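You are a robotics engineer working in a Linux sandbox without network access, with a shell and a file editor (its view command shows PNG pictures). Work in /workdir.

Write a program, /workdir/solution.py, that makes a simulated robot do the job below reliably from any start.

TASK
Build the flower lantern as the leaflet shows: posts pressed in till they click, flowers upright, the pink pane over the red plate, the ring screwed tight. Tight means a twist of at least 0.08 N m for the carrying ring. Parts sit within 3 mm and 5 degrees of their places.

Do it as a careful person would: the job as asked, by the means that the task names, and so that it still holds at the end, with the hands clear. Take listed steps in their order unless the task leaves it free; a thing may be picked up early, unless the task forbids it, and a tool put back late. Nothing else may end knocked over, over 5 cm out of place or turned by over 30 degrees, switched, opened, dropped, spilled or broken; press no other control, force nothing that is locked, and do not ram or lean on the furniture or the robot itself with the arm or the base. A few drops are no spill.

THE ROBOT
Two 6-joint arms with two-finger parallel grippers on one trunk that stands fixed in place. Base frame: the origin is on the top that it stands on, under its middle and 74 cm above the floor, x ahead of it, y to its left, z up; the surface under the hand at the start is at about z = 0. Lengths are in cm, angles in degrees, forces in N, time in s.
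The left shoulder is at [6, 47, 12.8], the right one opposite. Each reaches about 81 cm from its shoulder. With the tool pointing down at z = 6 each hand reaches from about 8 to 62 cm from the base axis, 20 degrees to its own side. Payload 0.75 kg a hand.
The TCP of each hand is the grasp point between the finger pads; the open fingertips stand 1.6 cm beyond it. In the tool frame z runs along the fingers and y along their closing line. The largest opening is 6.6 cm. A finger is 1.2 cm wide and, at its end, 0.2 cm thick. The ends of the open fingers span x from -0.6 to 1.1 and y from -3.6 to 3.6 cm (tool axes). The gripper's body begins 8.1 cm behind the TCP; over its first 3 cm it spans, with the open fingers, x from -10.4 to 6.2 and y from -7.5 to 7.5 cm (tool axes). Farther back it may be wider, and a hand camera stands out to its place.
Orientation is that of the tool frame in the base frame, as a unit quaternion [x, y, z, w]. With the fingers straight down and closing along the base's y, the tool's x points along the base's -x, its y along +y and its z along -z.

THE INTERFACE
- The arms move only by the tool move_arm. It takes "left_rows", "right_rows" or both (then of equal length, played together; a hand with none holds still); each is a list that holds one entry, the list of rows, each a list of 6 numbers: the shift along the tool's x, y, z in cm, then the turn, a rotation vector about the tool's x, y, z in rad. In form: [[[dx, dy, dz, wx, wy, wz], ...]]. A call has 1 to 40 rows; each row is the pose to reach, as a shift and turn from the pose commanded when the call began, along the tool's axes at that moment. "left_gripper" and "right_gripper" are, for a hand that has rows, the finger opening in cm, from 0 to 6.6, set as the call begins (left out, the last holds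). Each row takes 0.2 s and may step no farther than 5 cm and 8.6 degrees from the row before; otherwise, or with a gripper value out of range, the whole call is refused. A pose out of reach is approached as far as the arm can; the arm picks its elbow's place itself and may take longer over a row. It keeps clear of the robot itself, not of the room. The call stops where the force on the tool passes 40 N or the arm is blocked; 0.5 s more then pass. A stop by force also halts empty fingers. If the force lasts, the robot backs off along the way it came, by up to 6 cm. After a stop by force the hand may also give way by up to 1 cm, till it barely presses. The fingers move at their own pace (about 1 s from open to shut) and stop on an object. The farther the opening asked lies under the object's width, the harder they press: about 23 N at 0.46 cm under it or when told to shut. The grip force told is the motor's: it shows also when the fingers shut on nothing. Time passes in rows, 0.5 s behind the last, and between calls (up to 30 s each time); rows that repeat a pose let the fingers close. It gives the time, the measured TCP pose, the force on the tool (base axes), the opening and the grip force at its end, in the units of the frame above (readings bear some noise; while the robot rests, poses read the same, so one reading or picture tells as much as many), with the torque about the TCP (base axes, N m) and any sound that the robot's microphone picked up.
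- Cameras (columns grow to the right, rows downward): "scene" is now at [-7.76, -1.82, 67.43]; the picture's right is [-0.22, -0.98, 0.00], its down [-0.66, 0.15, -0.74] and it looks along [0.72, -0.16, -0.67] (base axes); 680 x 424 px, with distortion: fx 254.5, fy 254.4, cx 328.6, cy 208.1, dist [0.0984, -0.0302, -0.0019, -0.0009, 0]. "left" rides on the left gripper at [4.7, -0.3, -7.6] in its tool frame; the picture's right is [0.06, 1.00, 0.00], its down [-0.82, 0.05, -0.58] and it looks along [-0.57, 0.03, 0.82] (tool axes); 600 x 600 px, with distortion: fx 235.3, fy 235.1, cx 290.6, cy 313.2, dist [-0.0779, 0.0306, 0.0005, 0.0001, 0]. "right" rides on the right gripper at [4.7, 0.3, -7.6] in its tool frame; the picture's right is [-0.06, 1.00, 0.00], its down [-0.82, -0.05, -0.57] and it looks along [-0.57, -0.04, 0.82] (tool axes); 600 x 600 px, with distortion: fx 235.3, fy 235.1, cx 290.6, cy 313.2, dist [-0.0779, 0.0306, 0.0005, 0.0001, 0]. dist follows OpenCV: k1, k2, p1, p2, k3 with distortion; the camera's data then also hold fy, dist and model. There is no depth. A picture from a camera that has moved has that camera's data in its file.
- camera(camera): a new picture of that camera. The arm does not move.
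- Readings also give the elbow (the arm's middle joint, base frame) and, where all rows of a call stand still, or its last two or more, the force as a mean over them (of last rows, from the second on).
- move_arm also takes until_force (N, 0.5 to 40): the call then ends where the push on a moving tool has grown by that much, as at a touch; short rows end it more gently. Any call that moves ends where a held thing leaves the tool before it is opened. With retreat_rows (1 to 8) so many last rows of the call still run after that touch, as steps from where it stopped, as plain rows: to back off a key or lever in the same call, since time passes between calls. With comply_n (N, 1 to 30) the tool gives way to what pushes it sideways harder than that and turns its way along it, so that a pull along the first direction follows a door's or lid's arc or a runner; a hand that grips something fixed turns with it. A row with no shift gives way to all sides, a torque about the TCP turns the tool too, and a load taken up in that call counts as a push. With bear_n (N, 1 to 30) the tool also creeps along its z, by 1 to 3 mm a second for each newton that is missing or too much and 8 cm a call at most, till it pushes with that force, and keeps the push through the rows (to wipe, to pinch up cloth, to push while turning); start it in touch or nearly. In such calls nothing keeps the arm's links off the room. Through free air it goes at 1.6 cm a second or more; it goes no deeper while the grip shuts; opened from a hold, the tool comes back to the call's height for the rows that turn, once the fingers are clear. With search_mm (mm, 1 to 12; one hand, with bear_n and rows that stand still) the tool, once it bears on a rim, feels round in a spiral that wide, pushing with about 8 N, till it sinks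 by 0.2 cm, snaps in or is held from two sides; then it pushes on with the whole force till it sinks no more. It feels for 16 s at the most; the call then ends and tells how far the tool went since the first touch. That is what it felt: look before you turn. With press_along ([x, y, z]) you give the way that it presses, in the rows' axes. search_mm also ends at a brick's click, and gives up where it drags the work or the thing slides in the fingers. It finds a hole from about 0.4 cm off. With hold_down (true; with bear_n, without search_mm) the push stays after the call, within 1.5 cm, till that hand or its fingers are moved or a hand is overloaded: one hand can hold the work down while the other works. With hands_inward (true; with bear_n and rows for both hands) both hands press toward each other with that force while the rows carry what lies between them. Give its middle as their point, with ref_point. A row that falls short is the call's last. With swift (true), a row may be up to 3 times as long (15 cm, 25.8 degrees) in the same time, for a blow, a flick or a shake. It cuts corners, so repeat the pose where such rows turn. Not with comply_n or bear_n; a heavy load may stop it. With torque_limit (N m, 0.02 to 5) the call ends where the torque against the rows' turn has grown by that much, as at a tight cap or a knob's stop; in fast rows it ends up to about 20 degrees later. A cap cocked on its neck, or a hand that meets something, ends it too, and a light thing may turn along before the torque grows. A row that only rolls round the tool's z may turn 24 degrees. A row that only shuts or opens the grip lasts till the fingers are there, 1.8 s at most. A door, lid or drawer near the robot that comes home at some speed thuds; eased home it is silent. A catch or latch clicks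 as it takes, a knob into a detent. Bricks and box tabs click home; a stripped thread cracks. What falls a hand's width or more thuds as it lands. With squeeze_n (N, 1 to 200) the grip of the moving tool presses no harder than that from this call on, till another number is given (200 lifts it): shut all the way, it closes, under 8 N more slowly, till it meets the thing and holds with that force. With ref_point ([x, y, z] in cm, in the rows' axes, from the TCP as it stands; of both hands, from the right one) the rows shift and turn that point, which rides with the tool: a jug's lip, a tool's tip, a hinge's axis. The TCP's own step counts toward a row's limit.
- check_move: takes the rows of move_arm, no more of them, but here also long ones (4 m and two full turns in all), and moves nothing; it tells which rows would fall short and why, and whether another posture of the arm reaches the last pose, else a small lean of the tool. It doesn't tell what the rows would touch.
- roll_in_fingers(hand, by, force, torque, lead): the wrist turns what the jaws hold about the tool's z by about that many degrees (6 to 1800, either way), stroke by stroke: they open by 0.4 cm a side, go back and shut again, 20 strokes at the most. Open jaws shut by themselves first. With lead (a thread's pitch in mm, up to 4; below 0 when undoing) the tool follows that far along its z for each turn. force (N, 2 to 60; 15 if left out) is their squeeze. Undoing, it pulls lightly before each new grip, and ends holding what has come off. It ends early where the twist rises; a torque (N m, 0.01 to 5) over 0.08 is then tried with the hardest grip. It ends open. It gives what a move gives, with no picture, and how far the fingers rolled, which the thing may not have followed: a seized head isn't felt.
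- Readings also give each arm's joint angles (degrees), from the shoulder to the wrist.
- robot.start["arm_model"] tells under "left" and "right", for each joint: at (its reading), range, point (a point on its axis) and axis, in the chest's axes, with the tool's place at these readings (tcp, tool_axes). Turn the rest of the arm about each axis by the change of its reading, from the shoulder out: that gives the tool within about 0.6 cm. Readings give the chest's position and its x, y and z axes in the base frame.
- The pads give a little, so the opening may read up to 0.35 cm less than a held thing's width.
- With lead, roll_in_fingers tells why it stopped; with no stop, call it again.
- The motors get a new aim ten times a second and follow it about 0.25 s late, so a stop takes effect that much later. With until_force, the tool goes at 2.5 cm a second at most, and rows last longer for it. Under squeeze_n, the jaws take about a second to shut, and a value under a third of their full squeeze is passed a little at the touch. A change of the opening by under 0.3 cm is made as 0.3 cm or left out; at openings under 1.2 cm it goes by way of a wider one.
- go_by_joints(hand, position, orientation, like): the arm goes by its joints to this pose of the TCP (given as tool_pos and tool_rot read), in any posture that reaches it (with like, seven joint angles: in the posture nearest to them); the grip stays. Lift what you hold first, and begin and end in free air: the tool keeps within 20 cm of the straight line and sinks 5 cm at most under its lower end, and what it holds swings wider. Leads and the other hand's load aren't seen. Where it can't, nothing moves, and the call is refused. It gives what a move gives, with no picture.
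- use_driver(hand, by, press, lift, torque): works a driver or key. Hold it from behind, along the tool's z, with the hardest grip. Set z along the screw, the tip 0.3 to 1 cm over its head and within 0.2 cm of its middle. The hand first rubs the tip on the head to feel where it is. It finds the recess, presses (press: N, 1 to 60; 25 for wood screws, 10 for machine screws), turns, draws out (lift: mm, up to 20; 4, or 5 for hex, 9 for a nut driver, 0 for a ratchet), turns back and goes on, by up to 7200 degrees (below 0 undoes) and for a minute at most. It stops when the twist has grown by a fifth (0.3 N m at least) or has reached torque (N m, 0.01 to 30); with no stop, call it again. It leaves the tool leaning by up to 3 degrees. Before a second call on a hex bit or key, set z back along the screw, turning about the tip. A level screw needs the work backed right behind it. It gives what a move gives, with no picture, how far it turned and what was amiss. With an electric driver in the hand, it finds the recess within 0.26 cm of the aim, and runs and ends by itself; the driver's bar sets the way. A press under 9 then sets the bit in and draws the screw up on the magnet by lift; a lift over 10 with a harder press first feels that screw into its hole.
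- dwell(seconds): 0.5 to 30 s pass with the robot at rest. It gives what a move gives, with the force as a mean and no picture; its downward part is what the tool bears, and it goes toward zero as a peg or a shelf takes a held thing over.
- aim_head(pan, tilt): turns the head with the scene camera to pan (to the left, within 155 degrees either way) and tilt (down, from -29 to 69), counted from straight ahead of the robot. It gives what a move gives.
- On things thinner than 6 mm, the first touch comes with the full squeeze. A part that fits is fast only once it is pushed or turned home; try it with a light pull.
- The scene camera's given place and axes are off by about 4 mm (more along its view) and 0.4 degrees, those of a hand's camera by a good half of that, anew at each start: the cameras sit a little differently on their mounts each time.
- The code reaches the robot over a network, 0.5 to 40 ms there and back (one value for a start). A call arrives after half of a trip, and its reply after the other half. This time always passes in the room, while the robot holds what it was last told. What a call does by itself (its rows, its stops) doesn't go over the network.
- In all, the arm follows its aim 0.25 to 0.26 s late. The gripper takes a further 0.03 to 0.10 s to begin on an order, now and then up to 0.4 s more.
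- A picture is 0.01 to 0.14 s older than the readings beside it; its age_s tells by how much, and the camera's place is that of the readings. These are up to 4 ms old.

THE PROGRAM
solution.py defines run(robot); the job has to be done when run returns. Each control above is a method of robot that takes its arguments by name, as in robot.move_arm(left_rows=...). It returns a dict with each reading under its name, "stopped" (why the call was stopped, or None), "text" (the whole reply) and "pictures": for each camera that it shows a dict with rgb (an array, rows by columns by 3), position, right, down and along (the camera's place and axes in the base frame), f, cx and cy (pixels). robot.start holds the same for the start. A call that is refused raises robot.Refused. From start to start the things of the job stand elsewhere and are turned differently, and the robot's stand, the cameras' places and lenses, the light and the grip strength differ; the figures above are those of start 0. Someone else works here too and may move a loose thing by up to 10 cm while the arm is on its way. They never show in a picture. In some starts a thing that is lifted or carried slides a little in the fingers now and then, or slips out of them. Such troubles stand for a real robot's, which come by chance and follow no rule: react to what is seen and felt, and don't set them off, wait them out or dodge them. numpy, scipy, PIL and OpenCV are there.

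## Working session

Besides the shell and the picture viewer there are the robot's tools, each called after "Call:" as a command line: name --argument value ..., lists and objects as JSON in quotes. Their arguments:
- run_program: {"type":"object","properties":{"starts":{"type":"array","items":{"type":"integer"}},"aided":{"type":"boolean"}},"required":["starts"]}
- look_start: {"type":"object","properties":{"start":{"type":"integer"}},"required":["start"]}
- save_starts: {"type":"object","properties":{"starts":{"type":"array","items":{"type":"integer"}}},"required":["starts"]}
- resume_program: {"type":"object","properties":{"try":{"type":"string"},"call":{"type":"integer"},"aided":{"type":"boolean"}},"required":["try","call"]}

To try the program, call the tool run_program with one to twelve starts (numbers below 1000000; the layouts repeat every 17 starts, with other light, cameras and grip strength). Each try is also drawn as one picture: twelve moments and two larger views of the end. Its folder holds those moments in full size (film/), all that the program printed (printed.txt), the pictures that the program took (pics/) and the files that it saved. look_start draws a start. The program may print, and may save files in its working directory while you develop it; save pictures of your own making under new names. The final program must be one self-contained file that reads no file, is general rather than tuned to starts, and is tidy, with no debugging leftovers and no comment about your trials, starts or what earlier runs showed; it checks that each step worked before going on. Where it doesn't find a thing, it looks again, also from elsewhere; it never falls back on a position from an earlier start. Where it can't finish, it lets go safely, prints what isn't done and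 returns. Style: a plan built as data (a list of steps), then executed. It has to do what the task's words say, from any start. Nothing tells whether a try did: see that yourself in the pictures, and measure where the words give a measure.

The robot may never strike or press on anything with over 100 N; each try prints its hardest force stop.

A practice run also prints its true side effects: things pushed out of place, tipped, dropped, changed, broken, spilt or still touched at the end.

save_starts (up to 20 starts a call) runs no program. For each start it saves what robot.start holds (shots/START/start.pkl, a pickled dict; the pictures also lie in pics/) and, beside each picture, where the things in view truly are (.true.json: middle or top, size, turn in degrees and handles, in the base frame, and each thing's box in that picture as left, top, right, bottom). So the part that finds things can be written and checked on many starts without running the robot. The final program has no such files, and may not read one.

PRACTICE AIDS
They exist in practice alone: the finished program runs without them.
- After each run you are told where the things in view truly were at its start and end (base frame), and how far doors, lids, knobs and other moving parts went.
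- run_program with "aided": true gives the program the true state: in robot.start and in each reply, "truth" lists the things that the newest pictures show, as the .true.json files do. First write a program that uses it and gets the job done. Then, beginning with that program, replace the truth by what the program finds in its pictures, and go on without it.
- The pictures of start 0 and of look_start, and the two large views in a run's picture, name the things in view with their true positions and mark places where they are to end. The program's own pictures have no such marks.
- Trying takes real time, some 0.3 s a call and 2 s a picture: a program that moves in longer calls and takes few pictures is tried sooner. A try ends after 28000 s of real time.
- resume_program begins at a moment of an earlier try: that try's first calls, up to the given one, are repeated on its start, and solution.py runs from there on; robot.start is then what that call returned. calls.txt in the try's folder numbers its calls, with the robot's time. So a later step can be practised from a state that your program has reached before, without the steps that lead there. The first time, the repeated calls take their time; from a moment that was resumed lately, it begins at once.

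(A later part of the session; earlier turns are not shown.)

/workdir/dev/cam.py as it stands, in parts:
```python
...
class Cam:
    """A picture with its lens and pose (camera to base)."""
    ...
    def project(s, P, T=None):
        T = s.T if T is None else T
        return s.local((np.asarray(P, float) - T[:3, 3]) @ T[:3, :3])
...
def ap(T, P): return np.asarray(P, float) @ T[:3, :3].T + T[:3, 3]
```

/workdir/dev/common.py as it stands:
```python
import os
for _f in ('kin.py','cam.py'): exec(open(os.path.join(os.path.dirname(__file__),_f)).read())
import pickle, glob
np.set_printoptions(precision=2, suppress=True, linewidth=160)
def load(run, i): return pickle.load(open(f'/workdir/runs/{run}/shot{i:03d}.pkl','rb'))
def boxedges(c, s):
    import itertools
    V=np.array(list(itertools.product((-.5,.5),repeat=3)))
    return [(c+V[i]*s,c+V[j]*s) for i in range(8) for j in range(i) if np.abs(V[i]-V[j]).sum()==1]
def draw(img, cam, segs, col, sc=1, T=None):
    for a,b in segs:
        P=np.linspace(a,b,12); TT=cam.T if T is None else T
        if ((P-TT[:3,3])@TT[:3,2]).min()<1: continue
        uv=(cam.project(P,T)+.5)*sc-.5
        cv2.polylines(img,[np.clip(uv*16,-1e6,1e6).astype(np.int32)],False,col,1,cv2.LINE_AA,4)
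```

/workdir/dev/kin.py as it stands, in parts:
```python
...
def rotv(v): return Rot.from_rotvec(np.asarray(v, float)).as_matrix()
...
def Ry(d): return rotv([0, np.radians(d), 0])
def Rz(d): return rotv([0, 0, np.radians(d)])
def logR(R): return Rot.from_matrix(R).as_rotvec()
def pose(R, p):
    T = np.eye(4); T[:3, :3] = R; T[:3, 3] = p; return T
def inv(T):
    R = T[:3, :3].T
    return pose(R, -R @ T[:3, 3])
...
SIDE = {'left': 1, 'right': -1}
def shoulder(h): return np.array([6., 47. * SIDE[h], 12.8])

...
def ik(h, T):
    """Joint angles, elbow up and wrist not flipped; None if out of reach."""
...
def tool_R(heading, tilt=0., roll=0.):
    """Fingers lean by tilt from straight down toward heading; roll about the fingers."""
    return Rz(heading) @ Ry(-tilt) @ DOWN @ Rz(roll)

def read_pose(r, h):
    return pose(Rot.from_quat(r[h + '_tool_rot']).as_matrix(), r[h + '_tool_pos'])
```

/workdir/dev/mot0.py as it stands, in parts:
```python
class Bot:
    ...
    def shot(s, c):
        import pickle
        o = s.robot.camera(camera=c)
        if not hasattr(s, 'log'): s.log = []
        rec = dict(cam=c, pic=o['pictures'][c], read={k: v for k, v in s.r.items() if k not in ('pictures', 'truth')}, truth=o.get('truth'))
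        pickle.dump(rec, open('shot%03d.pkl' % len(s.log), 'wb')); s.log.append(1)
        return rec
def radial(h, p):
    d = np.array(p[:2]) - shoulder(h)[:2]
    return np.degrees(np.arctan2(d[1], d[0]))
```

View /workdir/v/a.png

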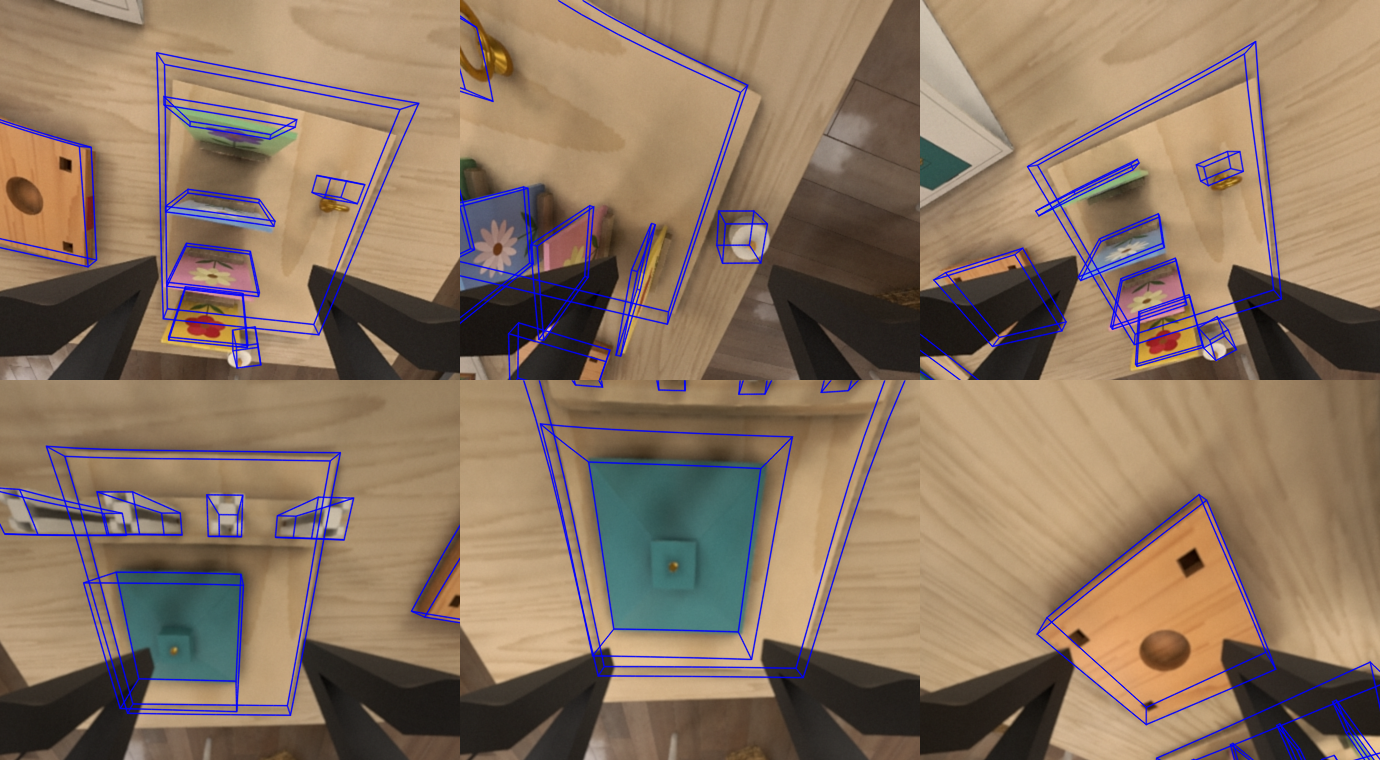

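View /workdir/v/b.png

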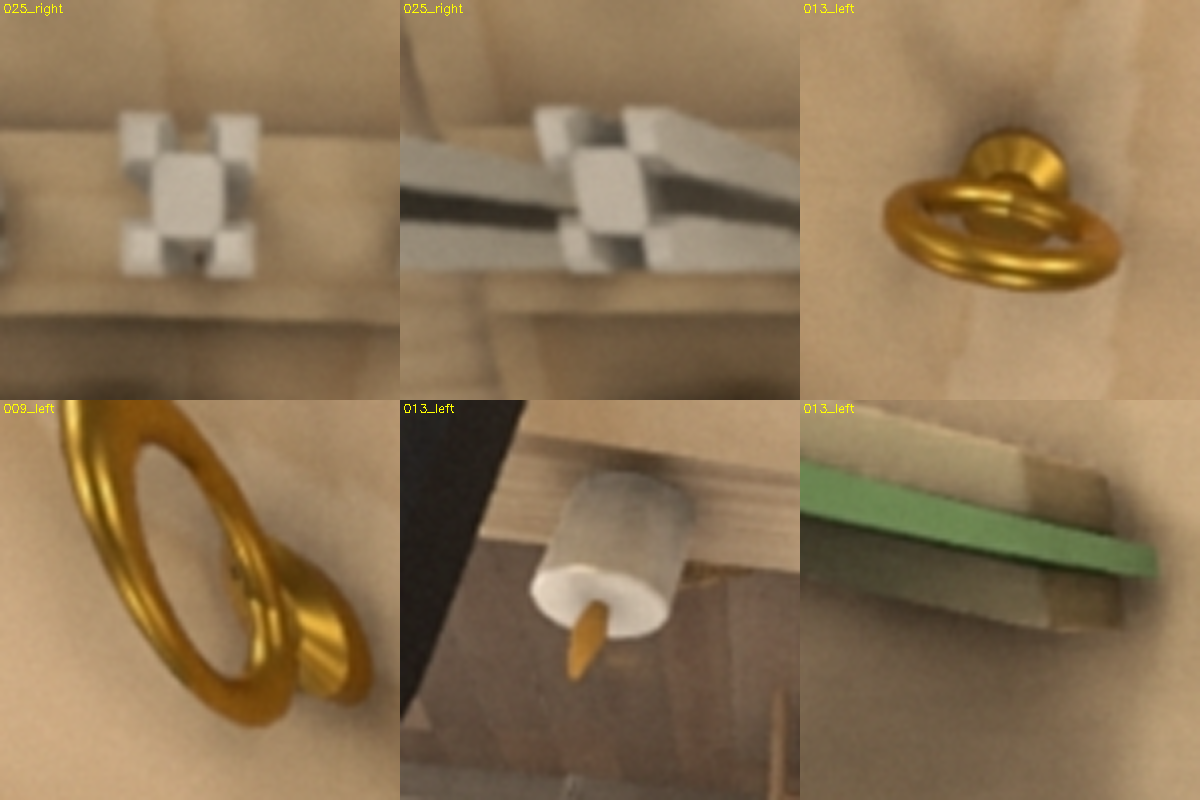

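```bash
cd /workdir/dev && cat > fit0.py <<'EOF'
from common import *
from scipy.optimize import least_squares
from scipy import ndimage
def seg(a,b,step=0.3,trim=0.15):
    a=np.array(a,float);b=np.array(b,float);L=np.linalg.norm(b-a);d=(b-a)/L
    n=max(2,int(round((L-2*trim)/step))+1)
    return a+np.linspace(trim,L-trim,n)[:,None]*d, np.tile(d,(n,1))
def square(cx,cy,z,h,n,hy=None):
    hy=h if hy is None else hy
    t=np.linspace(-1,1,n)*(1-min(.35,.25/h)); P=[];D=[]
    for k in range(4):
        R=Rz(90*k); a,b=(h,hy) if k%2==0 else (hy,h)
        P.append(np.c_[np.full(n,a),t*b,np.zeros(n)]@R.T+[cx,cy,z]); D.append(np.tile(R[:,1],(n,1)))
    return np.vstack(P),np.vstack(D)
def circle(z,r,n):
    a=np.arange(n)*2*np.pi/n
    return np.c_[r*np.cos(a),r*np.sin(a),np.full(n,z)],np.c_[-np.sin(a),np.cos(a),0*a]
def cat(L): return np.vstack([l[0] for l in L]),np.vstack([l[1] for l in L])
def fingers(rgb):
    g=cv2.GaussianBlur(rgb,(0,0),1).astype(int)
    m=((g.max(2)<62)&(g.max(2)-g.min(2)<22)).astype(np.uint8)
    m=cv2.morphologyEx(m,cv2.MORPH_OPEN,np.ones((5,5),np.uint8))
    n,l,st,_=cv2.connectedComponentsWithStats(m)
    keep=st[:,4]>2500; keep[0]=False
    return cv2.dilate(keep[l].astype(np.uint8),np.ones((13,13),np.uint8))>0
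def edges(cam,img,P,D,T,rad,mask=None):
    uv=cam.project(P,T); t=cam.project(P+0.01*D,T)-uv; t/=np.linalg.norm(t,axis=1)[:,None]+1e-9
    n=np.c_[t[:,1],-t[:,0]]
    s=np.arange(-rad-2,rad+2.01,.5)
    prof=0
    for k in (-1,0,1):
        xy=(uv[:,None]+s[None,:,None]*n[:,None]+k*t[:,None]).astype(np.float32)
        prof=prof+cv2.remap(img,xy[...,0],xy[...,1],cv2.INTER_CUBIC,borderMode=cv2.BORDER_REPLICATE)/3
    g=np.linalg.norm(ndimage.gaussian_filter1d(prof,1.6,axis=1,order=1),axis=2)
    sc=g*np.exp(-.5*(s/(rad*.9))**2); sc[:,:4]=0; sc[:,-4:]=0
    pk=(g>=np.roll(g,1,1))&(g>=np.roll(g,-1,1)); sc=sc*pk
    j=np.clip(sc.argmax(1),1,len(s)-2); i=np.arange(len(P))
    a,b,c=g[i,j-1],g[i,j],g[i,j+1]
    off=s[j]+.5*np.clip(.5*(a-c)/(a-2*b+c-1e-9),-1,1)
    ok=(sc[i,j]>1.5)&(uv>4).all(1)&(uv[:,0]<cam.w-5)&(uv[:,1]<cam.h-5)&(((P-T[:3,3])@T[:3,2])>2)
    if mask is not None:
        q=np.clip(uv.round().astype(int),0,[cam.w-1,cam.h-1]); ok&=~mask[q[:,1],q[:,0]]
    return uv+off[:,None]*n,n,ok,b
def nudge(T,x): return pose(rotv(x[3:6])@T[:3,:3],T[:3,3]+x[:3])
def fitcam(cam,P,D,T=None,rads=(14,10,6,4,3,2,2),prior=(1.,.05)):
    img=cam.rgb.astype(np.float32); mask=fingers(cam.rgb); T0=cam.T; x=np.zeros(6)
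    if T is not None: x=np.r_[T[:3,3]-T0[:3,3],logR(T[:3,:3]@T0[:3,:3].T)]
    for rad in rads:
        m,n,ok,_=edges(cam,img,P,D,nudge(T0,x),rad,mask)
        f=lambda x:np.r_[((cam.project(P[ok],nudge(T0,x))-m[ok])*n[ok]).sum(1),x[:3]/prior[0]*rad/2,x[3:]/prior[1]*rad/2]
        o=least_squares(f,x,loss='cauchy',f_scale=max(.3,rad/5)); x=o.x
    r=o.fun[:-6]
    return nudge(T0,x),x,r,ok,m,n
def basemodel(w=6.8,a=4.6,h=.62,r=2.0):
    return cat([square(0,0,2.4,w,30)]+[square(a*i,a*j,2.4,h,4) for i in (-1,1) for j in (-1,1)]+[circle(2.4,r,30)])
EOF
cat > t.py <<'EOF'
from fit0 import *
ims=[]
B=pose(Rz(169),(42.7,-1.8,0))
for i in (16,7,14,0):
    s=load('004_start0',i); c=Cam(s['pic'])
    P,D=basemodel(); P=ap(B,P); D=D@B[:3,:3].T
    T,x,r,ok,m,n=fitcam(c,P,D)
    print(i,x[:3],np.degrees(x[3:]),np.median(np.abs(r)),ok.sum())
    g=np.mgrid[-8:8:1/40,-8:8:1/40]; G=ap(B,np.stack([g[1],-g[0],0*g[0]+2.4],-1))
    uv=c.project(G,T).astype(np.float32)
    im=cv2.remap(c.rgb[...,::-1],uv[...,0],uv[...,1],cv2.INTER_CUBIC)
    for p in basemodel()[0]: cv2.circle(im,(int((p[0]+8)*40),int((8-p[1])*40)),1,(255,0,0),-1)
    ims.append(im)
cv2.imwrite('../v/a.png',np.vstack([np.hstack(ims[:2]),np.hstack(ims[2:])]))
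EOF
python3 t.py
```

```text
16 [-0.15  0.2   0.1 ] [-0.92 -0.72  0.51] 0.2292281570972941 179
7 [0.23 0.36 0.28] [-1.1   4.1   3.43] 0.20036818744292578 195
14 [-0.34  0.12  0.06] [-0.92 -0.98  0.51] 0.1756746625237095 141
0 [0.65 0.21 0.38] [-1.01  3.21  2.93] 0.22736422555227476 202
```

View /workdir/v/a.png

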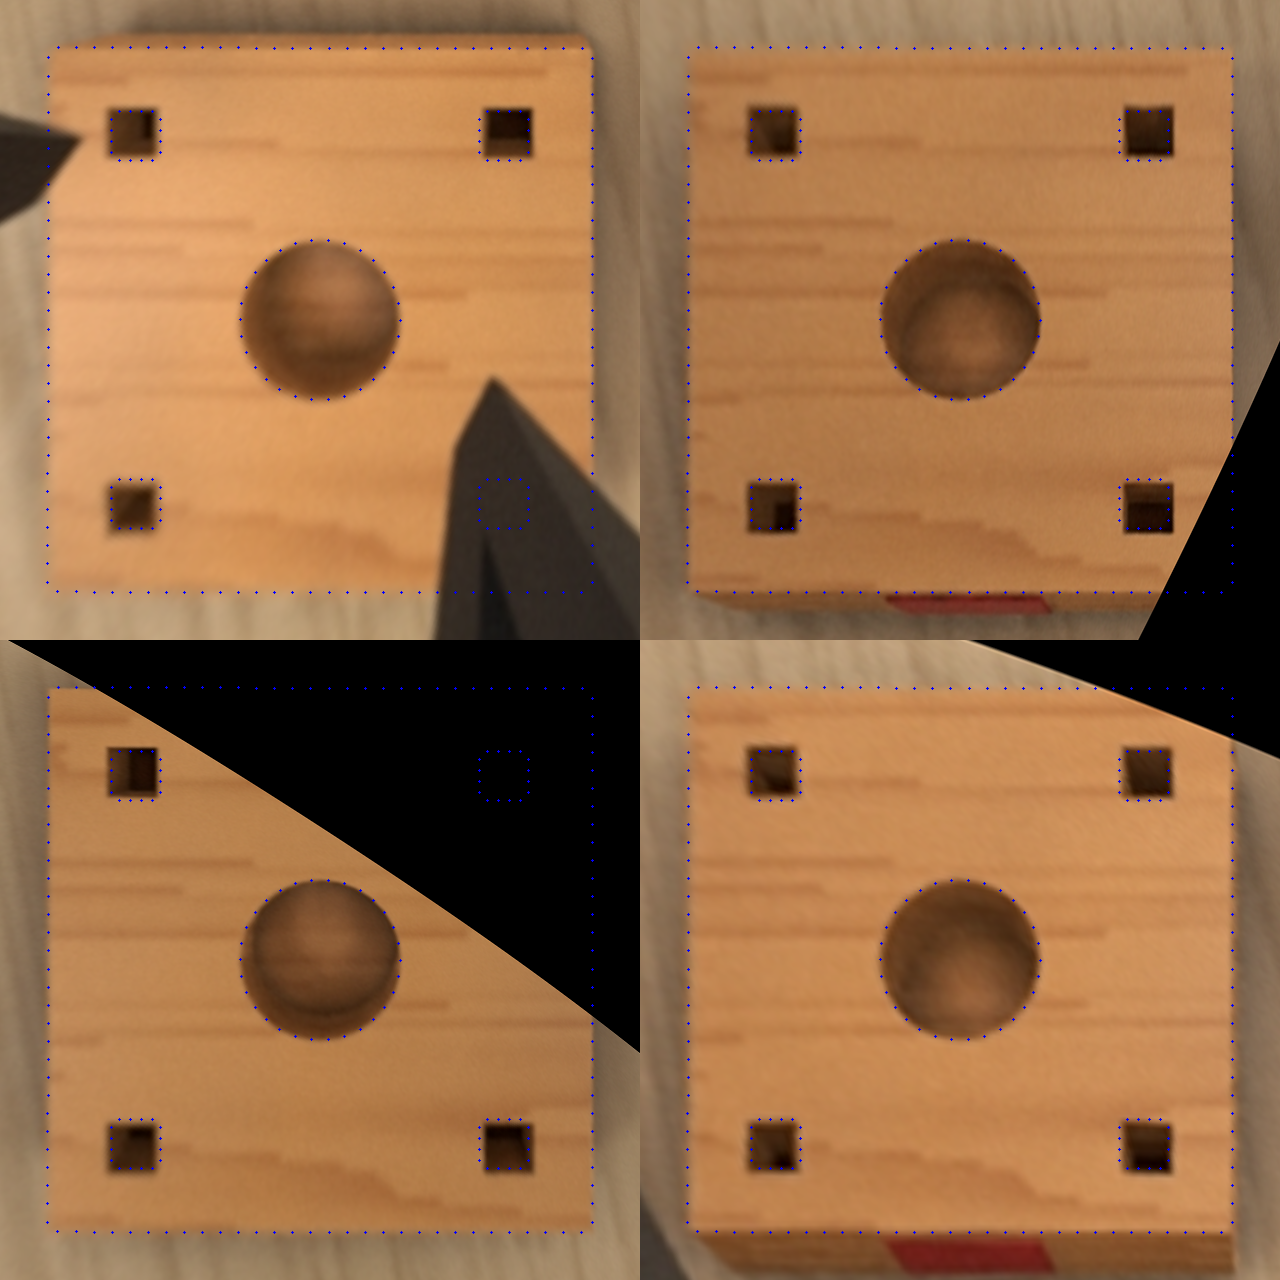

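```bash
cd /workdir/dev && cat > e3.py <<'EOF'
def run(robot):
    import pickle
    b = Bot(robot); rng = np.random.default_rng(1); log = []
    B = [t for t in robot.start['truth'] if t['name'] == 'lantern base'][0]['centre']
    cmd = {}
    def mv(h, T, hold=0):
        rows = b.rows(inv(cmd[h]) @ T); rows += [rows[-1]] * hold
        b.r = robot.move_arm(**{h + '_rows': [rows]}); cmd[h] = T
        log.append((h, T, {k: v for k, v in b.r.items() if k not in ('pictures', 'truth')}))
        if b.r['stopped']: print(b.r['text'])
    for h in ('left', 'right'):
        home = pose(tool_R(0), (36, 30 * SIDE[h], 26))
        b.r = robot.go_by_joints(hand=h, position=list(home[:3, 3]), orientation=[0, 1, 0, 0]); cmd[h] = home
        log.append((h, home, {k: v for k, v in b.r.items() if k not in ('pictures', 'truth')}))
        print(b.r['text'][:300] if h == 'left' else '')
    for h in ('left', 'right'):
        n = 0
        while n < 22:
            p = np.array([rng.uniform(34, 46), SIDE[h] * rng.uniform(-6, 12) + (B[1] if h == 'right' else 0), rng.uniform(17, 28)])
            T = pose(tool_R(radial(h, p) + rng.uniform(-50, 50), rng.uniform(0, 40), rng.uniform(-70, 70)), p)
            q = ik(h, T)
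            if q is None or q[3] < 35 or abs(q[5]) > 115 or abs(q[6]) > 150: continue
            C = T @ pose(np.eye(3), [4.7, 0, -7.6]); v = ap(inv(C), [B[0], B[1], 2.4])
            a = np.degrees(np.arctan2(v[0], v[2])); c = np.degrees(np.arctan2(v[1], v[2]))
            if not (-22 < a < 3 and abs(c) < 25): continue
            n += 1
            mv(h, T); b.shot(h)
            for k in range(2):
                T = pose(T[:3, :3], T[:3, 3] + rng.normal(size=3) * 0.5); mv(h, T)
            if n % 4 == 0: b.shot(h)
        mv(h, pose(tool_R(0), (36, 30 * SIDE[h], 26)))
    pickle.dump(log, open('log.pkl', 'wb'))
EOF
cat kin.py cam.py mot0.py e3.py > ../solution.py
```

```text
(no output)
```

Call:
run_program --starts '[0,2,14]' --aided true

```text
start 0: the program ran to its end; ended at 184 s after 190 calls; force stops 0; side effects: none; picture: runs/005_start0/film.png
truly, at the start (base frame, cm): lantern base middle [42.7, -1.8, 1.2], turned 169.0 degrees; blue flower pane middle [41.5, 21.2, 6.5], turned 86.0 degrees; yellow flower pane middle [54.3, 20.4, 6.5], turned 86.0 degrees; green flower pane middle [35.1, 21.6, 6.5], turned 86.0 degrees; pink flower pane middle [47.9, 20.8, 6.5], turned 86.0 degrees; lantern roof middle [49.1, -38.2, 4.3], turned 85.0 degrees; grooved corner post middle [37.5, -43.0, 7.5], turned 86.0 degrees; grooved corner post middle [37.9, -37.4, 7.5], turned 86.0 degrees; grooved corner post middle [38.4, -31.9, 7.5], turned 86.0 degrees; grooved corner post middle [38.8, -26.3, 7.5], turned 86.0 degrees; carrying ring middle [39.6, 33.3, 3.1], turned 86.0 degrees; post rack board middle [47.1, -35.3, 1.2], turned 86.0 degrees; flower lantern leaflet middle [17.5, -8.7, 13.3], turned 90.0 degrees; pane rack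 board middle [45.2, 26.0, 1.4], turned 86.0 degrees
truly, at the end (base frame, cm): lantern base middle [42.7, -1.8, 1.2], turned 169.0 degrees; blue flower pane middle [41.5, 21.2, 6.5], turned 86.0 degrees; yellow flower pane middle [54.3, 20.4, 6.5], turned 86.0 degrees; green flower pane middle [35.1, 21.6, 6.5], turned 86.0 degrees; pink flower pane middle [47.9, 20.8, 6.5], turned 86.0 degrees; lantern roof middle [49.1, -38.2, 4.3], turned 85.0 degrees; grooved corner post middle [37.5, -43.0, 7.5], turned 86.0 degrees; grooved corner post middle [37.9, -37.4, 7.5], turned 86.0 degrees; grooved corner post middle [38.4, -31.9, 7.5], turned 86.0 degrees; grooved corner post middle [38.8, -26.3, 7.5], turned 86.0 degrees; carrying ring middle [39.6, 33.3, 3.1], turned 86.0 degrees; post rack board middle [47.1, -35.3, 1.2], turned 86.0 degrees; pane rack board middle [45.2, 26.0, 1.4], turned 86.0 degrees; flower lantern leaflet middle [17.5, -8.7, 13.3], turned 90.0 degrees
clock: 1.6
left_tool_pos: [36.2, 29.77, 25.21]
left_tool_rot: [-0.002, 1.0, 0.005, -0.011]
left_contact_force: [10.9, -6.7, 5.3]
left_wrist_torque: [0.12, 0.21, 0.06]
left_finger_gap: 6.59
left_finger_force: 0.1
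left_joint angles: [29.6, -1.1, 0.0, 86.8, 0.1, 95.8, 29.8]
left_elbow: [10.68, 44.29, 4

start 2: the program ran to its end; ended at 165 s after 190 calls; force stops 0; side effects: none; picture: runs/005_start2/film.png
truly, at the start (base frame, cm): lantern base middle [40.7, -3.2, 1.2], turned -141.0 degrees; flameless votive light middle [50.6, 36.3, 3.4], turned 19.0 degrees; blue flower pane middle [43.1, 19.8, 6.5], turned 88.0 degrees; yellow flower pane middle [55.9, 19.4, 6.5], turned 88.0 degrees; green flower pane middle [36.7, 20.0, 6.5], turned 88.0 degrees; pink flower pane middle [49.5, 19.6, 6.5], turned 88.0 degrees; lantern roof middle [48.1, -30.9, 4.3], turned -22.0 degrees; grooved corner post middle [36.9, -41.0, 7.5], turned 89.0 degrees; grooved corner post middle [37.0, -35.4, 7.5], turned 89.0 degrees; grooved corner post middle [37.1, -29.8, 7.5], turned 89.0 degrees; grooved corner post middle [37.2, -24.2, 7.5], turned 89.0 degrees; carrying ring middle [40.8, 31.9, 3.1], turned 88.0 degrees; post rack board middle [46.0, -32.7, 1.2], turned 89.0 degrees; flower lantern leaflet middle [18.3, -8.8, 13.3], turned 92.0 degrees; pane rack board middle [46.6, 24.7, 1.4], turned 88.0 degrees
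truly, at the end (base frame, cm): lantern base middle [40.7, -3.2, 1.2], turned -141.0 degrees; flameless votive light middle [50.6, 36.3, 3.4], turned 19.0 degrees; blue flower pane middle [43.1, 19.8, 6.5], turned 88.0 degrees; yellow flower pane middle [55.9, 19.4, 6.5], turned 88.0 degrees; green flower pane middle [36.7, 20.0, 6.5], turned 88.0 degrees; pink flower pane middle [49.5, 19.6, 6.5], turned 88.0 degrees; lantern roof middle [48.1, -30.9, 4.3], turned -22.0 degrees; grooved corner post middle [36.9, -41.0, 7.5], turned 89.0 degrees; grooved corner post middle [37.0, -35.4, 7.5], turned 89.0 degrees; grooved corner post middle [37.1, -29.8, 7.5], turned 89.0 degrees; grooved corner post middle [37.2, -24.2, 7.5], turned 89.0 degrees; carrying ring middle [40.8, 31.9, 3.1], turned 88.0 degrees; post rack board middle [46.0, -32.7, 1.2], turned 89.0 degrees; pane rack board middle [46.6, 24.7, 1.4], turned 88.0 degrees; flower lantern leaflet middle [18.3, -8.8, 13.3], turned 92.0 degrees
clock: 1.3
left_tool_pos: [36.18, 29.87, 25.21]
left_tool_rot: [-0.001, 1.0, 0.006, -0.009]
left_contact_force: [10.0, -6.1, 5.5]
left_wrist_torque: [0.09, 0.2, 0.01]
left_finger_gap: 6.6
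left_finger_force: 0.1
left_joint angles: [29.6, -1.3, 0.0, 87.0, 0.0, 95.6, 29.7]
left_elbow: [10.6, 44.4, 42.8

start 14: the program ran to its end; ended at 172 s after 190 calls; force stops 0; side effects: none; picture: runs/005_start14/film.png
truly, at the start (base frame, cm): lantern base middle [40.1, -4.5, 1.2], turned 83.0 degrees; flameless votive light middle [44.6, 42.5, 2.5], turned -89.0 degrees; blue flower pane middle [43.1, 19.0, 6.5], turned 90.0 degrees; yellow flower pane middle [55.9, 19.0, 6.5], turned 90.0 degrees; green flower pane middle [36.7, 19.0, 6.5], turned 90.0 degrees; pink flower pane middle [49.5, 19.0, 6.5], turned 90.0 degrees; lantern roof middle [49.7, -34.1, 4.3], turned -106.0 degrees; grooved corner post middle [36.7, -42.6, 7.5], turned 81.0 degrees; grooved corner post middle [37.5, -37.0, 7.5], turned 81.0 degrees; grooved corner post middle [38.3, -31.5, 7.5], turned 81.0 degrees; grooved corner post middle [39.2, -26.0, 7.5], turned 81.0 degrees; carrying ring middle [42.9, 33.5, 1.5], turned -154.0 degrees; flower lantern leaflet middle [19.0, 0.2, 13.3], turned 93.0 degrees; pane rack board middle [46.5, 24.0, 1.4], turned 90.0 degrees; post rack board middle [46.8, -35.6, 1.2], turned 81.0 degrees
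truly, at the end (base frame, cm): lantern base middle [40.1, -4.5, 1.2], turned 83.0 degrees; flameless votive light middle [44.6, 42.5, 2.5], turned -89.0 degrees; blue flower pane middle [43.1, 19.0, 6.5], turned 90.0 degrees; yellow flower pane middle [55.9, 19.0, 6.5], turned 90.0 degrees; green flower pane middle [36.7, 19.0, 6.5], turned 90.0 degrees; pink flower pane middle [49.5, 19.0, 6.5], turned 90.0 degrees; lantern roof middle [49.7, -34.1, 4.3], turned -106.0 degrees; grooved corner post middle [36.7, -42.6, 7.5], turned 81.0 degrees; grooved corner post middle [37.5, -37.0, 7.5], turned 81.0 degrees; grooved corner post middle [38.3, -31.5, 7.5], turned 81.0 degrees; grooved corner post middle [39.2, -26.0, 7.5], turned 81.0 degrees; carrying ring middle [42.9, 33.5, 1.5], turned -154.0 degrees; post rack board middle [46.8, -35.6, 1.2], turned 81.0 degrees; pane rack board middle [46.5, 24.0, 1.4], turned 90.0 degrees; flower lantern leaflet middle [19.0, 0.2, 13.3], turned 93.0 degrees
clock: 1.4
left_tool_pos: [36.18, 29.77, 25.21]
left_tool_rot: [-0.001, 1.0, 0.006, -0.01]
left_contact_force: [10.3, -5.6, 4.1]
left_wrist_torque: [0.08, 0.17, 0.0]
left_finger_gap: 6.61
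left_finger_force: 0.2
left_joint angles: [29.7, -1.2, 0.0, 86.9, 0.0, 95.7, 29.8]
left_elbow: [10.6, 44.4, 42.9
```

```bash
cd /workdir/dev && cat >> kin.py <<'EOF'

JOINTS = [0, 1, 3, 4, 5, 6]
def chain(h, q):
    """Points on and directions of the six joint axes, and the tool pose."""
    s = -SIDE[h]; p0 = shoulder(h)
    R0 = Rz(s * q[0]); R1 = R0 @ Ry(q[1]); e = p0 + R1 @ [6, 0, 30]
    R2 = R1 @ Ry(q[3]); w = e + R2 @ [0, 0, 30]
    R3 = R2 @ Rz(s * q[4]); R4 = R3 @ Ry(q[5]); R5 = R4 @ Rz(s * q[6])
    pts = np.array([p0, p0, e, w, w, w]); ax = np.array([s * R0[:, 2], R0[:, 1], R1[:, 1], s * R2[:, 2], R3[:, 1], s * R4[:, 2]])
    return pts, ax, pose(R5, w + R5 @ [0, 0, 20])
def jacobian(h, q):
    pts, ax, T = chain(h, q)
    return np.r_[np.cross(ax, T[:3, 3] - pts).T, ax.T]
EOF
cat > t.py <<'EOF'
from common import *
import matplotlib
EOF
python3 t.py; cat > t.py <<'EOF'
from common import *
for run in ('005_start0','005_start2','005_start14'):
  log=pickle.load(open(f'../runs/{run}/log.pkl','rb'))
  for h in ('left','right'):
    E=[];TAU=[];G=[];DQ=[];prev=None
    for hh,T,r in log:
        if hh!=h: continue
        qc=ik(h,T); q=ik(h,read_pose(r,h))
        if qc is None or q is None: continue
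        J=jacobian(h,q); J[:3]/=100
        TAU.append(J.T@np.r_[r[h+'_contact_force'],r[h+'_wrist_torque']])
        E.append((qc-q)[JOINTS]); pts,ax,F=chain(h,q)
        g=lambda p:np.cross(ax,p-pts)[:,2]/100
        G.append([g(pts[2])*[0,1,0,0,0,0],g(pts[3])*[0,1,1,0,0,0],g(F[:3,3]),g(F[:3,3]+10*F[:3,0])])
        DQ.append((q-(prev if prev is not None else q))[JOINTS]); prev=q
    E,TAU,G,DQ=map(np.array,(E,TAU,G,DQ))
    print(run,h,len(E))
    for j in range(6):
        A=np.c_[TAU[:,j],G[:,:,j],np.ones(len(E))]
        x=np.linalg.lstsq(A,E[:,j],rcond=1e-3)[0]
        mv=np.abs(DQ[:,j])>2
        A2=np.c_[np.sign(DQ[:,j]),G[:,:,j],np.ones(len(E))][mv]
        x2=np.linalg.lstsq(A2,E[mv,j],rcond=1e-3)[0]
        print(j,'Estd %.2f'%E[:,j].std(),'tau max %.2f'%np.abs(TAU[:,j]).max(),x,'res %.3f'%(A@x-E[:,j]).std(),'|',x2,'res %.3f'%(A2@x2-E[mv,j]).std())
EOF
python3 t.py
```

```text
005_start0 left 68
0 Estd 0.17 tau max 1.65 [-0.04  0.    0.    0.    0.    0.03] res 0.164 | [ 0.05  0.    0.    0.    0.   -0.02] res 0.141
1 Estd 0.71 tau max 3.58 [  0.2   21.03 -22.96   0.73  -0.01  -7.77] res 0.601 | [  0.8   31.63 -24.33  -1.28  -2.98  -8.95] res 0.362
2 Estd 0.58 tau max 6.19 [-0.11  0.    0.11  1.78 -0.62  0.06] res 0.329 | [ 0.5  -0.   34.48  0.11  2.11 10.35] res 0.329
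3 Estd 0.26 tau max 0.45 [-0.35 -0.   -0.    5.04 -0.77  0.04] res 0.199 | [ 0.27  0.    0.    2.31 -0.94  0.02] res 0.138
4 Estd 0.32 tau max 5.78 [ 0.03 -0.    0.    1.03  0.43 -0.02] res 0.296 | [ 0.29  0.   -0.   -3.29  0.41 -0.14] res 0.256
5 Estd 0.26 tau max 0.08 [-1.04  0.    0.    0.    2.94  0.03] res 0.245 | [ 0.21  0.    0.    0.   -0.17  0.02] res 0.213
005_start0 right 68
0 Estd 0.18 tau max 1.55 [-0.06  0.    0.    0.    0.    0.03] res 0.179 | [0.06 0.   0.   0.   0.   0.06] res 0.136
1 Estd 0.72 tau max 2.79 [ 0.33 -7.79  7.61  1.03  1.03  2.04] res 0.617 | [  0.82 -10.09  15.24   1.73  -1.38   4.67] res 0.312
2 Estd 0.48 tau max 5.51 [-0.1  -0.   -6.44  0.47 -2.16 -2.96] res 0.290 | [ 0.38 -0.   -7.49  2.14 -1.91 -2.55] res 0.381
3 Estd 0.25 tau max 0.48 [-0.04 -0.    0.    3.99 -0.04 -0.04] res 0.194 | [ 0.08  0.   -0.    4.45  0.38 -0.04] res 0.176
4 Estd 0.31 tau max 5.58 [0.05 0.   0.   3.06 1.56 0.15] res 0.232 | [0.17 0.   0.   2.91 1.47 0.1 ] res 0.281
5 Estd 0.27 tau max 0.13 [ 1.33 -0.    0.    0.    1.92  0.03] res 0.261 | [0.27 0.   0.   0.   1.86 0.04] res 0.138
005_start2 left 68
0 Estd 0.15 tau max 1.36 [-0.07  0.    0.    0.    0.    0.02] res 0.143 | [0.09 0.   0.   0.   0.   0.03] res 0.119
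1 Estd 0.71 tau max 3.07 [ 0.17 -9.61 10.46 -1.28 -0.02  1.55] res 0.660 | [ 0.74  0.68  3.07  1.79 -0.87  1.04] res 0.202
2 Estd 0.52 tau max 5.76 [-0.1  -0.    0.08  1.71 -0.25  0.1 ] res 0.337 | [ 0.44 -0.    6.55  1.88 -0.15  2.1 ] res 0.348
3 Estd 0.28 tau max 0.39 [-0.31  0.    0.    4.94 -1.01  0.07] res 0.226 | [ 0.28  0.    0.    2.15 -0.64  0.01] res 0.184
4 Estd 0.29 tau max 5.50 [ 0.04 -0.    0.    2.45 -0.2   0.12] res 0.266 | [ 0.2  -0.    0.    0.33 -0.7   0.02] res 0.279
5 Estd 0.27 tau max 0.09 [0.45 0.   0.   0.   1.65 0.02] res 0.264 | [ 0.25 -0.    0.   -0.   -1.14 -0.03] res 0.185
005_start2 right 68
0 Estd 0.16 tau max 1.58 [-0.06  0.    0.    0.    0.    0.01] res 0.155 | [ 0.11  0.    0.    0.    0.   -0.  ] res 0.156
1 Estd 0.65 tau max 3.43 [  0.1  -18.19  20.58 -14.66   5.61   0.8 ] res 0.536 | [ 0.65 -6.26  6.46 -0.21 -0.09  1.04] res 0.276
2 Estd 0.65 tau max 5.98 [-0.13 -0.    0.23  0.98 -2.48 -0.87] res 0.369 | [ 0.52  0.    3.85  1.5  -2.45  0.31] res 0.433
3 Estd 0.29 tau max 0.62 [0.07 0.   0.   4.23 1.18 0.03] res 0.222 | [ 0.21 -0.    0.    3.83  2.2   0.07] res 0.210
4 Estd 0.40 tau max 4.96 [ 0.06 -0.   -0.    2.74  0.71  0.1 ] res 0.344 | [0.22 0.   0.   3.66 0.56 0.16] res 0.312
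5 Estd 0.27 tau max 0.08 [ 1.46 -0.    0.    0.   -1.99  0.01] res 0.264 | [ 0.28 -0.    0.   -0.   -2.32 -0.07] res 0.184
005_start14 left 68
0 Estd 0.17 tau max 1.73 [-0.08  0.    0.    0.    0.    0.03] res 0.164 | [ 0.07  0.    0.    0.    0.   -0.03] res 0.084
1 Estd 0.79 tau max 2.76 [ 0.21 -7.92  6.2   4.98 -3.68  1.59] res 0.709 | [  0.9  -16.06  19.91   3.66  -4.1    5.7 ] res 0.181
2 Estd 0.66 tau max 5.40 [-0.13 -0.    0.03 -5.61  3.78 -1.58] res 0.382 | [ 0.58  0.   39.97 -9.99  5.32  9.14] res 0.405
3 Estd 0.23 tau max 0.49 [-0.21  0.    0.    4.39  0.28 -0.08] res 0.158 | [ 0.14 -0.    0.    3.91  0.54 -0.11] res 0.184
4 Estd 0.37 tau max 5.55 [ 0.06  0.   -0.    5.78 -2.14  0.47] res 0.301 | [ 0.22  0.    0.    7.77 -2.31  0.59] res 0.297
5 Estd 0.25 tau max 0.07 [-0.05 -0.    0.    0.   -1.82  0.02] res 0.251 | [ 0.22  0.    0.    0.   -4.21 -0.  ] res 0.173
005_start14 right 68
0 Estd 0.21 tau max 1.24 [-0.05  0.    0.    0.    0.   -0.01] res 0.207 | [ 0.09  0.    0.    0.    0.   -0.06] res 0.153
1 Estd 0.69 tau max 3.23 [ 0.19  2.71 -3.31 -0.02 -1.02 -2.41] res 0.634 | [ 0.58  0.24  1.52 -1.6  -2.65 -1.81] res 0.367
2 Estd 0.65 tau max 5.28 [-0.15  0.    0.2   1.66 -2.   -0.66] res 0.364 | [  0.53  -0.   -29.06  -0.47   0.47  -9.56] res 0.552
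3 Estd 0.31 tau max 0.51 [-0.12 -0.    0.    5.83  0.82  0.06] res 0.206 | [ 0.16  0.   -0.    4.95 -0.01  0.14] res 0.164
4 Estd 0.39 tau max 4.57 [ 0.09  0.    0.   -0.29  0.77  0.1 ] res 0.313 | [ 0.37 -0.    0.   -2.08  0.42  0.15] res 0.356
5 Estd 0.29 tau max 0.13 [ 1.52  0.    0.   -0.    1.01 -0.03] res 0.278 | [ 0.26 -0.    0.    0.   -0.64 -0.06] res 0.202Traceback (most recent call last):
  File "/workdir/dev/t.py", line 2, in <module>
    import matplotlib
ModuleNotFoundError: No module named 'matplotlib'
```

```bash
cd /workdir/dev && cat > t.py <<'EOF'
from common import *
log=pickle.load(open(f'../runs/005_start2/log.pkl','rb'))
h='right'; prev=None
for hh,T,r in log[:110]:
    if hh!=h: continue
    qc=ik(h,T); q=ik(h,read_pose(r,h))
    J=jacobian(h,q); J[:3]/=100
    F=np.array(r[h+'_contact_force']); M=np.array(r[h+'_wrist_torque'])
    if prev is not None: print(('%7.1f'*6)%tuple((qc-prev)[JOINTS]),'|',('%6.2f'*6)%tuple((qc-q)[JOINTS]),'|',('%6.2f'*6)%tuple(np.r_[(J[:3].T@F)[:3],(J[3:].T@M)[3:]]))
    prev=qc
EOF
python3 t.py
```

```text
   38.2   29.1  -18.6  -27.5  -30.8   29.9 |   0.20 -0.21 -0.92 -0.70 -0.61  0.45 |  -1.23  0.97  4.22  0.08  0.21  0.02
    0.1    0.3    0.2   -0.1   -0.4    0.3 |   0.28 -0.26 -0.64 -0.35 -0.38  0.34 |  -1.33  0.03  2.81  0.14  0.39  0.02
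   -0.3    1.4   -3.2    0.5    1.5   -1.2 |   0.06 -0.06 -1.26 -0.16  0.14 -0.16 |  -1.73  1.49  5.01 -0.09 -0.34 -0.02
  -21.6  -12.1    8.0   28.5   10.1  -12.2 |  -0.25 -1.59 -0.14  0.62  0.23 -0.48 |  -0.17 -0.07 -4.71 -0.11 -0.32  0.02
   -0.4    0.7    0.9    0.1   -1.6   -0.4 |  -0.34 -0.94 -0.23  0.39 -0.24 -0.45 |  -0.53 -1.34 -4.09 -0.09  0.36 -0.01
    0.3   -2.2    3.4   -0.1   -1.2    0.3 |  -0.07 -1.74  0.08  0.31 -0.41 -0.16 |  -0.01 -0.83 -5.35 -0.06  0.32 -0.03
   -0.2   -2.2   -0.5   -1.3   10.1   -0.9 |  -0.03 -1.59 -0.47  0.01  0.03  0.01 |  -0.13  2.25  0.24  0.11 -0.30 -0.02
   -0.8   -0.0    2.6    0.1   -2.6   -0.9 |  -0.15 -1.40  0.06  0.14 -0.28 -0.23 |   0.35 -0.91 -4.82 -0.02  0.35  0.03
    0.6   -0.5    3.6   -0.1   -3.1    0.6 |   0.00 -1.51 -0.21  0.02 -0.15  0.04 |  -0.46 -0.28 -4.80  0.05  0.30 -0.02
    7.6    5.9  -26.1   -3.2   21.7  -38.3 |  -0.12 -0.25 -0.78 -0.14 -0.05 -0.32 |  -0.25  1.95  5.15  0.04 -0.28  0.02
   -0.5    0.8    0.3    0.1   -1.2   -0.4 |  -0.11 -0.22 -0.27 -0.08 -0.48 -0.17 |   0.13 -1.39 -0.09  0.01  0.34 -0.01
    0.7    0.7   -3.0   -0.1    2.3    0.6 |  -0.12 -0.25 -0.83 -0.06 -0.04  0.06 |  -0.46  2.67  5.64  0.07 -0.37 -0.01
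   -6.4   -5.6   25.2    9.8  -45.8  -58.8 |  -0.02 -1.46  0.09  0.28 -0.52 -0.21 |  -0.66 -1.28 -4.86 -0.06  0.29 -0.04
   -0.5    3.3   -4.6    0.2    1.3   -0.4 |  -0.11  0.02 -1.59  0.12  0.50 -0.15 |   0.69  2.03  5.23 -0.09 -0.36 -0.04
    0.9    1.1    0.1   -0.5   -1.3    0.9 |   0.08 -0.05 -1.15 -0.07 -0.26 -0.06 |   0.64  1.18  4.39  0.07  0.37  0.02
    9.7    0.1   -4.1  -21.2   21.1  139.0 |   0.09 -0.50 -0.56 -0.03 -0.24  0.19 |  -0.88  1.44  4.75 -0.10 -0.34 -0.05
    0.1    0.5   -1.3    0.0    0.8   -0.1 |   0.12 -0.42 -0.71 -0.02 -0.09 -0.17 |  -0.96  2.33  5.73 -0.08 -0.37  0.01
    0.4    1.0   -0.9   -0.1   -0.1    0.4 |   0.26 -0.60 -0.37 -0.29 -0.38  0.19 |  -1.05  1.84  5.11 -0.01 -0.25 -0.04
  -23.8   -7.4   18.1   37.8  -18.5 -171.9 |  -0.08 -0.39 -0.77  0.38  0.03 -0.24 |   1.15  1.41  4.57 -0.10 -0.31 -0.06
    0.8    0.5    1.3    0.2   -2.0   -0.1 |   0.08 -0.33  0.39  0.36 -0.66 -0.17 |  -0.63 -3.01 -2.98 -0.09  0.33 -0.05
   -1.1   -1.3    1.7    0.6    0.1   -1.4 |  -0.09 -1.59  0.15  0.46 -0.34 -0.17 |  -1.64  0.01 -4.11 -0.08  0.38 -0.07
   14.8   11.7  -40.8  -17.4   41.8   15.8 |  -0.07 -0.29 -0.88 -0.38  0.33  0.10 |   0.51  2.85  5.36  0.09 -0.17 -0.04
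   -0.7    0.1   -1.6    0.1    1.6   -0.5 |  -0.07 -0.42 -0.95 -0.18  0.35 -0.26 |   1.33  3.21  5.47 -0.01 -0.36  0.04
    0.5    1.4   -1.5   -0.1    0.0    0.5 |   0.15  0.03 -1.53 -0.18  0.22  0.11 |   0.31  2.18  5.02  0.06  0.26 -0.02
   -2.4  -10.7   30.9    0.5  -23.7   13.8 |  -0.03 -1.99  0.36  0.17 -0.59  0.05 |  -0.51 -0.30 -4.85 -0.04  0.25 -0.05
   -0.4   -0.2    1.1    0.1   -0.9   -0.5 |  -0.07 -1.87  0.30  0.10 -0.65 -0.24 |  -0.33 -1.02 -5.44 -0.10  0.37  0.00
    2.0   -0.1    1.2   -0.4   -1.3    2.0 |   0.07 -1.79  0.11 -0.13 -0.57 -0.05 |  -0.21 -0.68 -5.29  0.07  0.36  0.02
   -8.8   -4.3    6.6    8.8  -15.5  -36.0 |  -0.14 -1.61 -0.19  0.52 -0.04 -0.43 |  -0.68 -0.67 -5.03 -0.08  0.30 -0.03
   -0.1    0.2   -0.7   -0.0    0.6    0.0 |  -0.08 -1.39 -1.05  0.36  0.67 -0.24 |   0.24  2.71 -0.11 -0.11 -0.33 -0.05
    0.5    1.8   -2.1   -0.3    0.2    0.7 |   0.16 -0.20 -1.05  0.07  0.11  0.14 |   0.71  2.12  5.25  0.04 -0.34  0.02
   15.3   26.3  -41.0  -15.3   37.1  101.3 |  -0.01  0.15 -1.94  0.09  0.77  0.20 |  -0.13  3.57  6.32 -0.07 -0.34 -0.02
    0.0    3.0   -5.5   -0.0    2.4   -0.0 |  -0.01  0.09 -1.97  0.09  0.86  0.09 |  -0.21  3.25  6.11 -0.01 -0.34  0.03
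   -0.3   -1.1    3.1    0.0   -2.0   -0.3 |  -0.18 -0.87 -0.62  0.08  0.21 -0.08 |   0.20 -3.10 -4.42  0.01  0.36  0.03
  -12.7  -42.1   50.7   18.2  -34.6  -75.5 |  -0.11 -1.40 -0.01  0.64 -0.16 -0.35 |  -0.65 -0.43 -4.55 -0.13  0.33 -0.06
    0.0   -0.8    2.0    0.2   -1.1   -0.4 |  -0.07 -1.18 -0.29  0.30 -0.09 -0.04 |  -0.73 -0.60 -4.75 -0.09  0.34  0.01
   -0.2    1.1   -2.4   -0.1    1.3    0.3 |  -0.20 -0.19 -1.19  0.06  0.27  0.13 |   1.03  1.96  4.41  0.04 -0.34  0.01
    5.6    7.4    3.9  -23.5  -17.5   13.6 |   0.46 -0.27  0.45 -0.93 -0.77  0.83 |  -0.24 -2.60 -2.67  0.02  0.27  0.03
   -0.5   -0.1    0.6    0.4   -0.5   -0.6 |   0.16 -0.50  0.23 -0.32 -0.45  0.54 |   0.27 -2.45 -2.75 -0.10  0.33 -0.07
   -0.9   -0.9    1.0    0.7   -0.2   -1.2 |   0.14 -1.30  0.07 -0.15 -0.35  0.38 |   0.33 -0.85 -4.12 -0.07  0.36 -0.02
   19.5   10.6  -15.1  -18.9   22.2   84.0 |   0.24 -0.05 -1.07 -0.40  0.12  0.57 |  -1.37  1.67  4.98  0.05 -0.29  0.01
   -0.2    0.3    0.5   -0.1   -0.9    0.2 |   0.01  0.02 -0.57 -0.28 -0.10  0.51 |  -0.03 -2.12 -1.24  0.13  0.36  0.03
```

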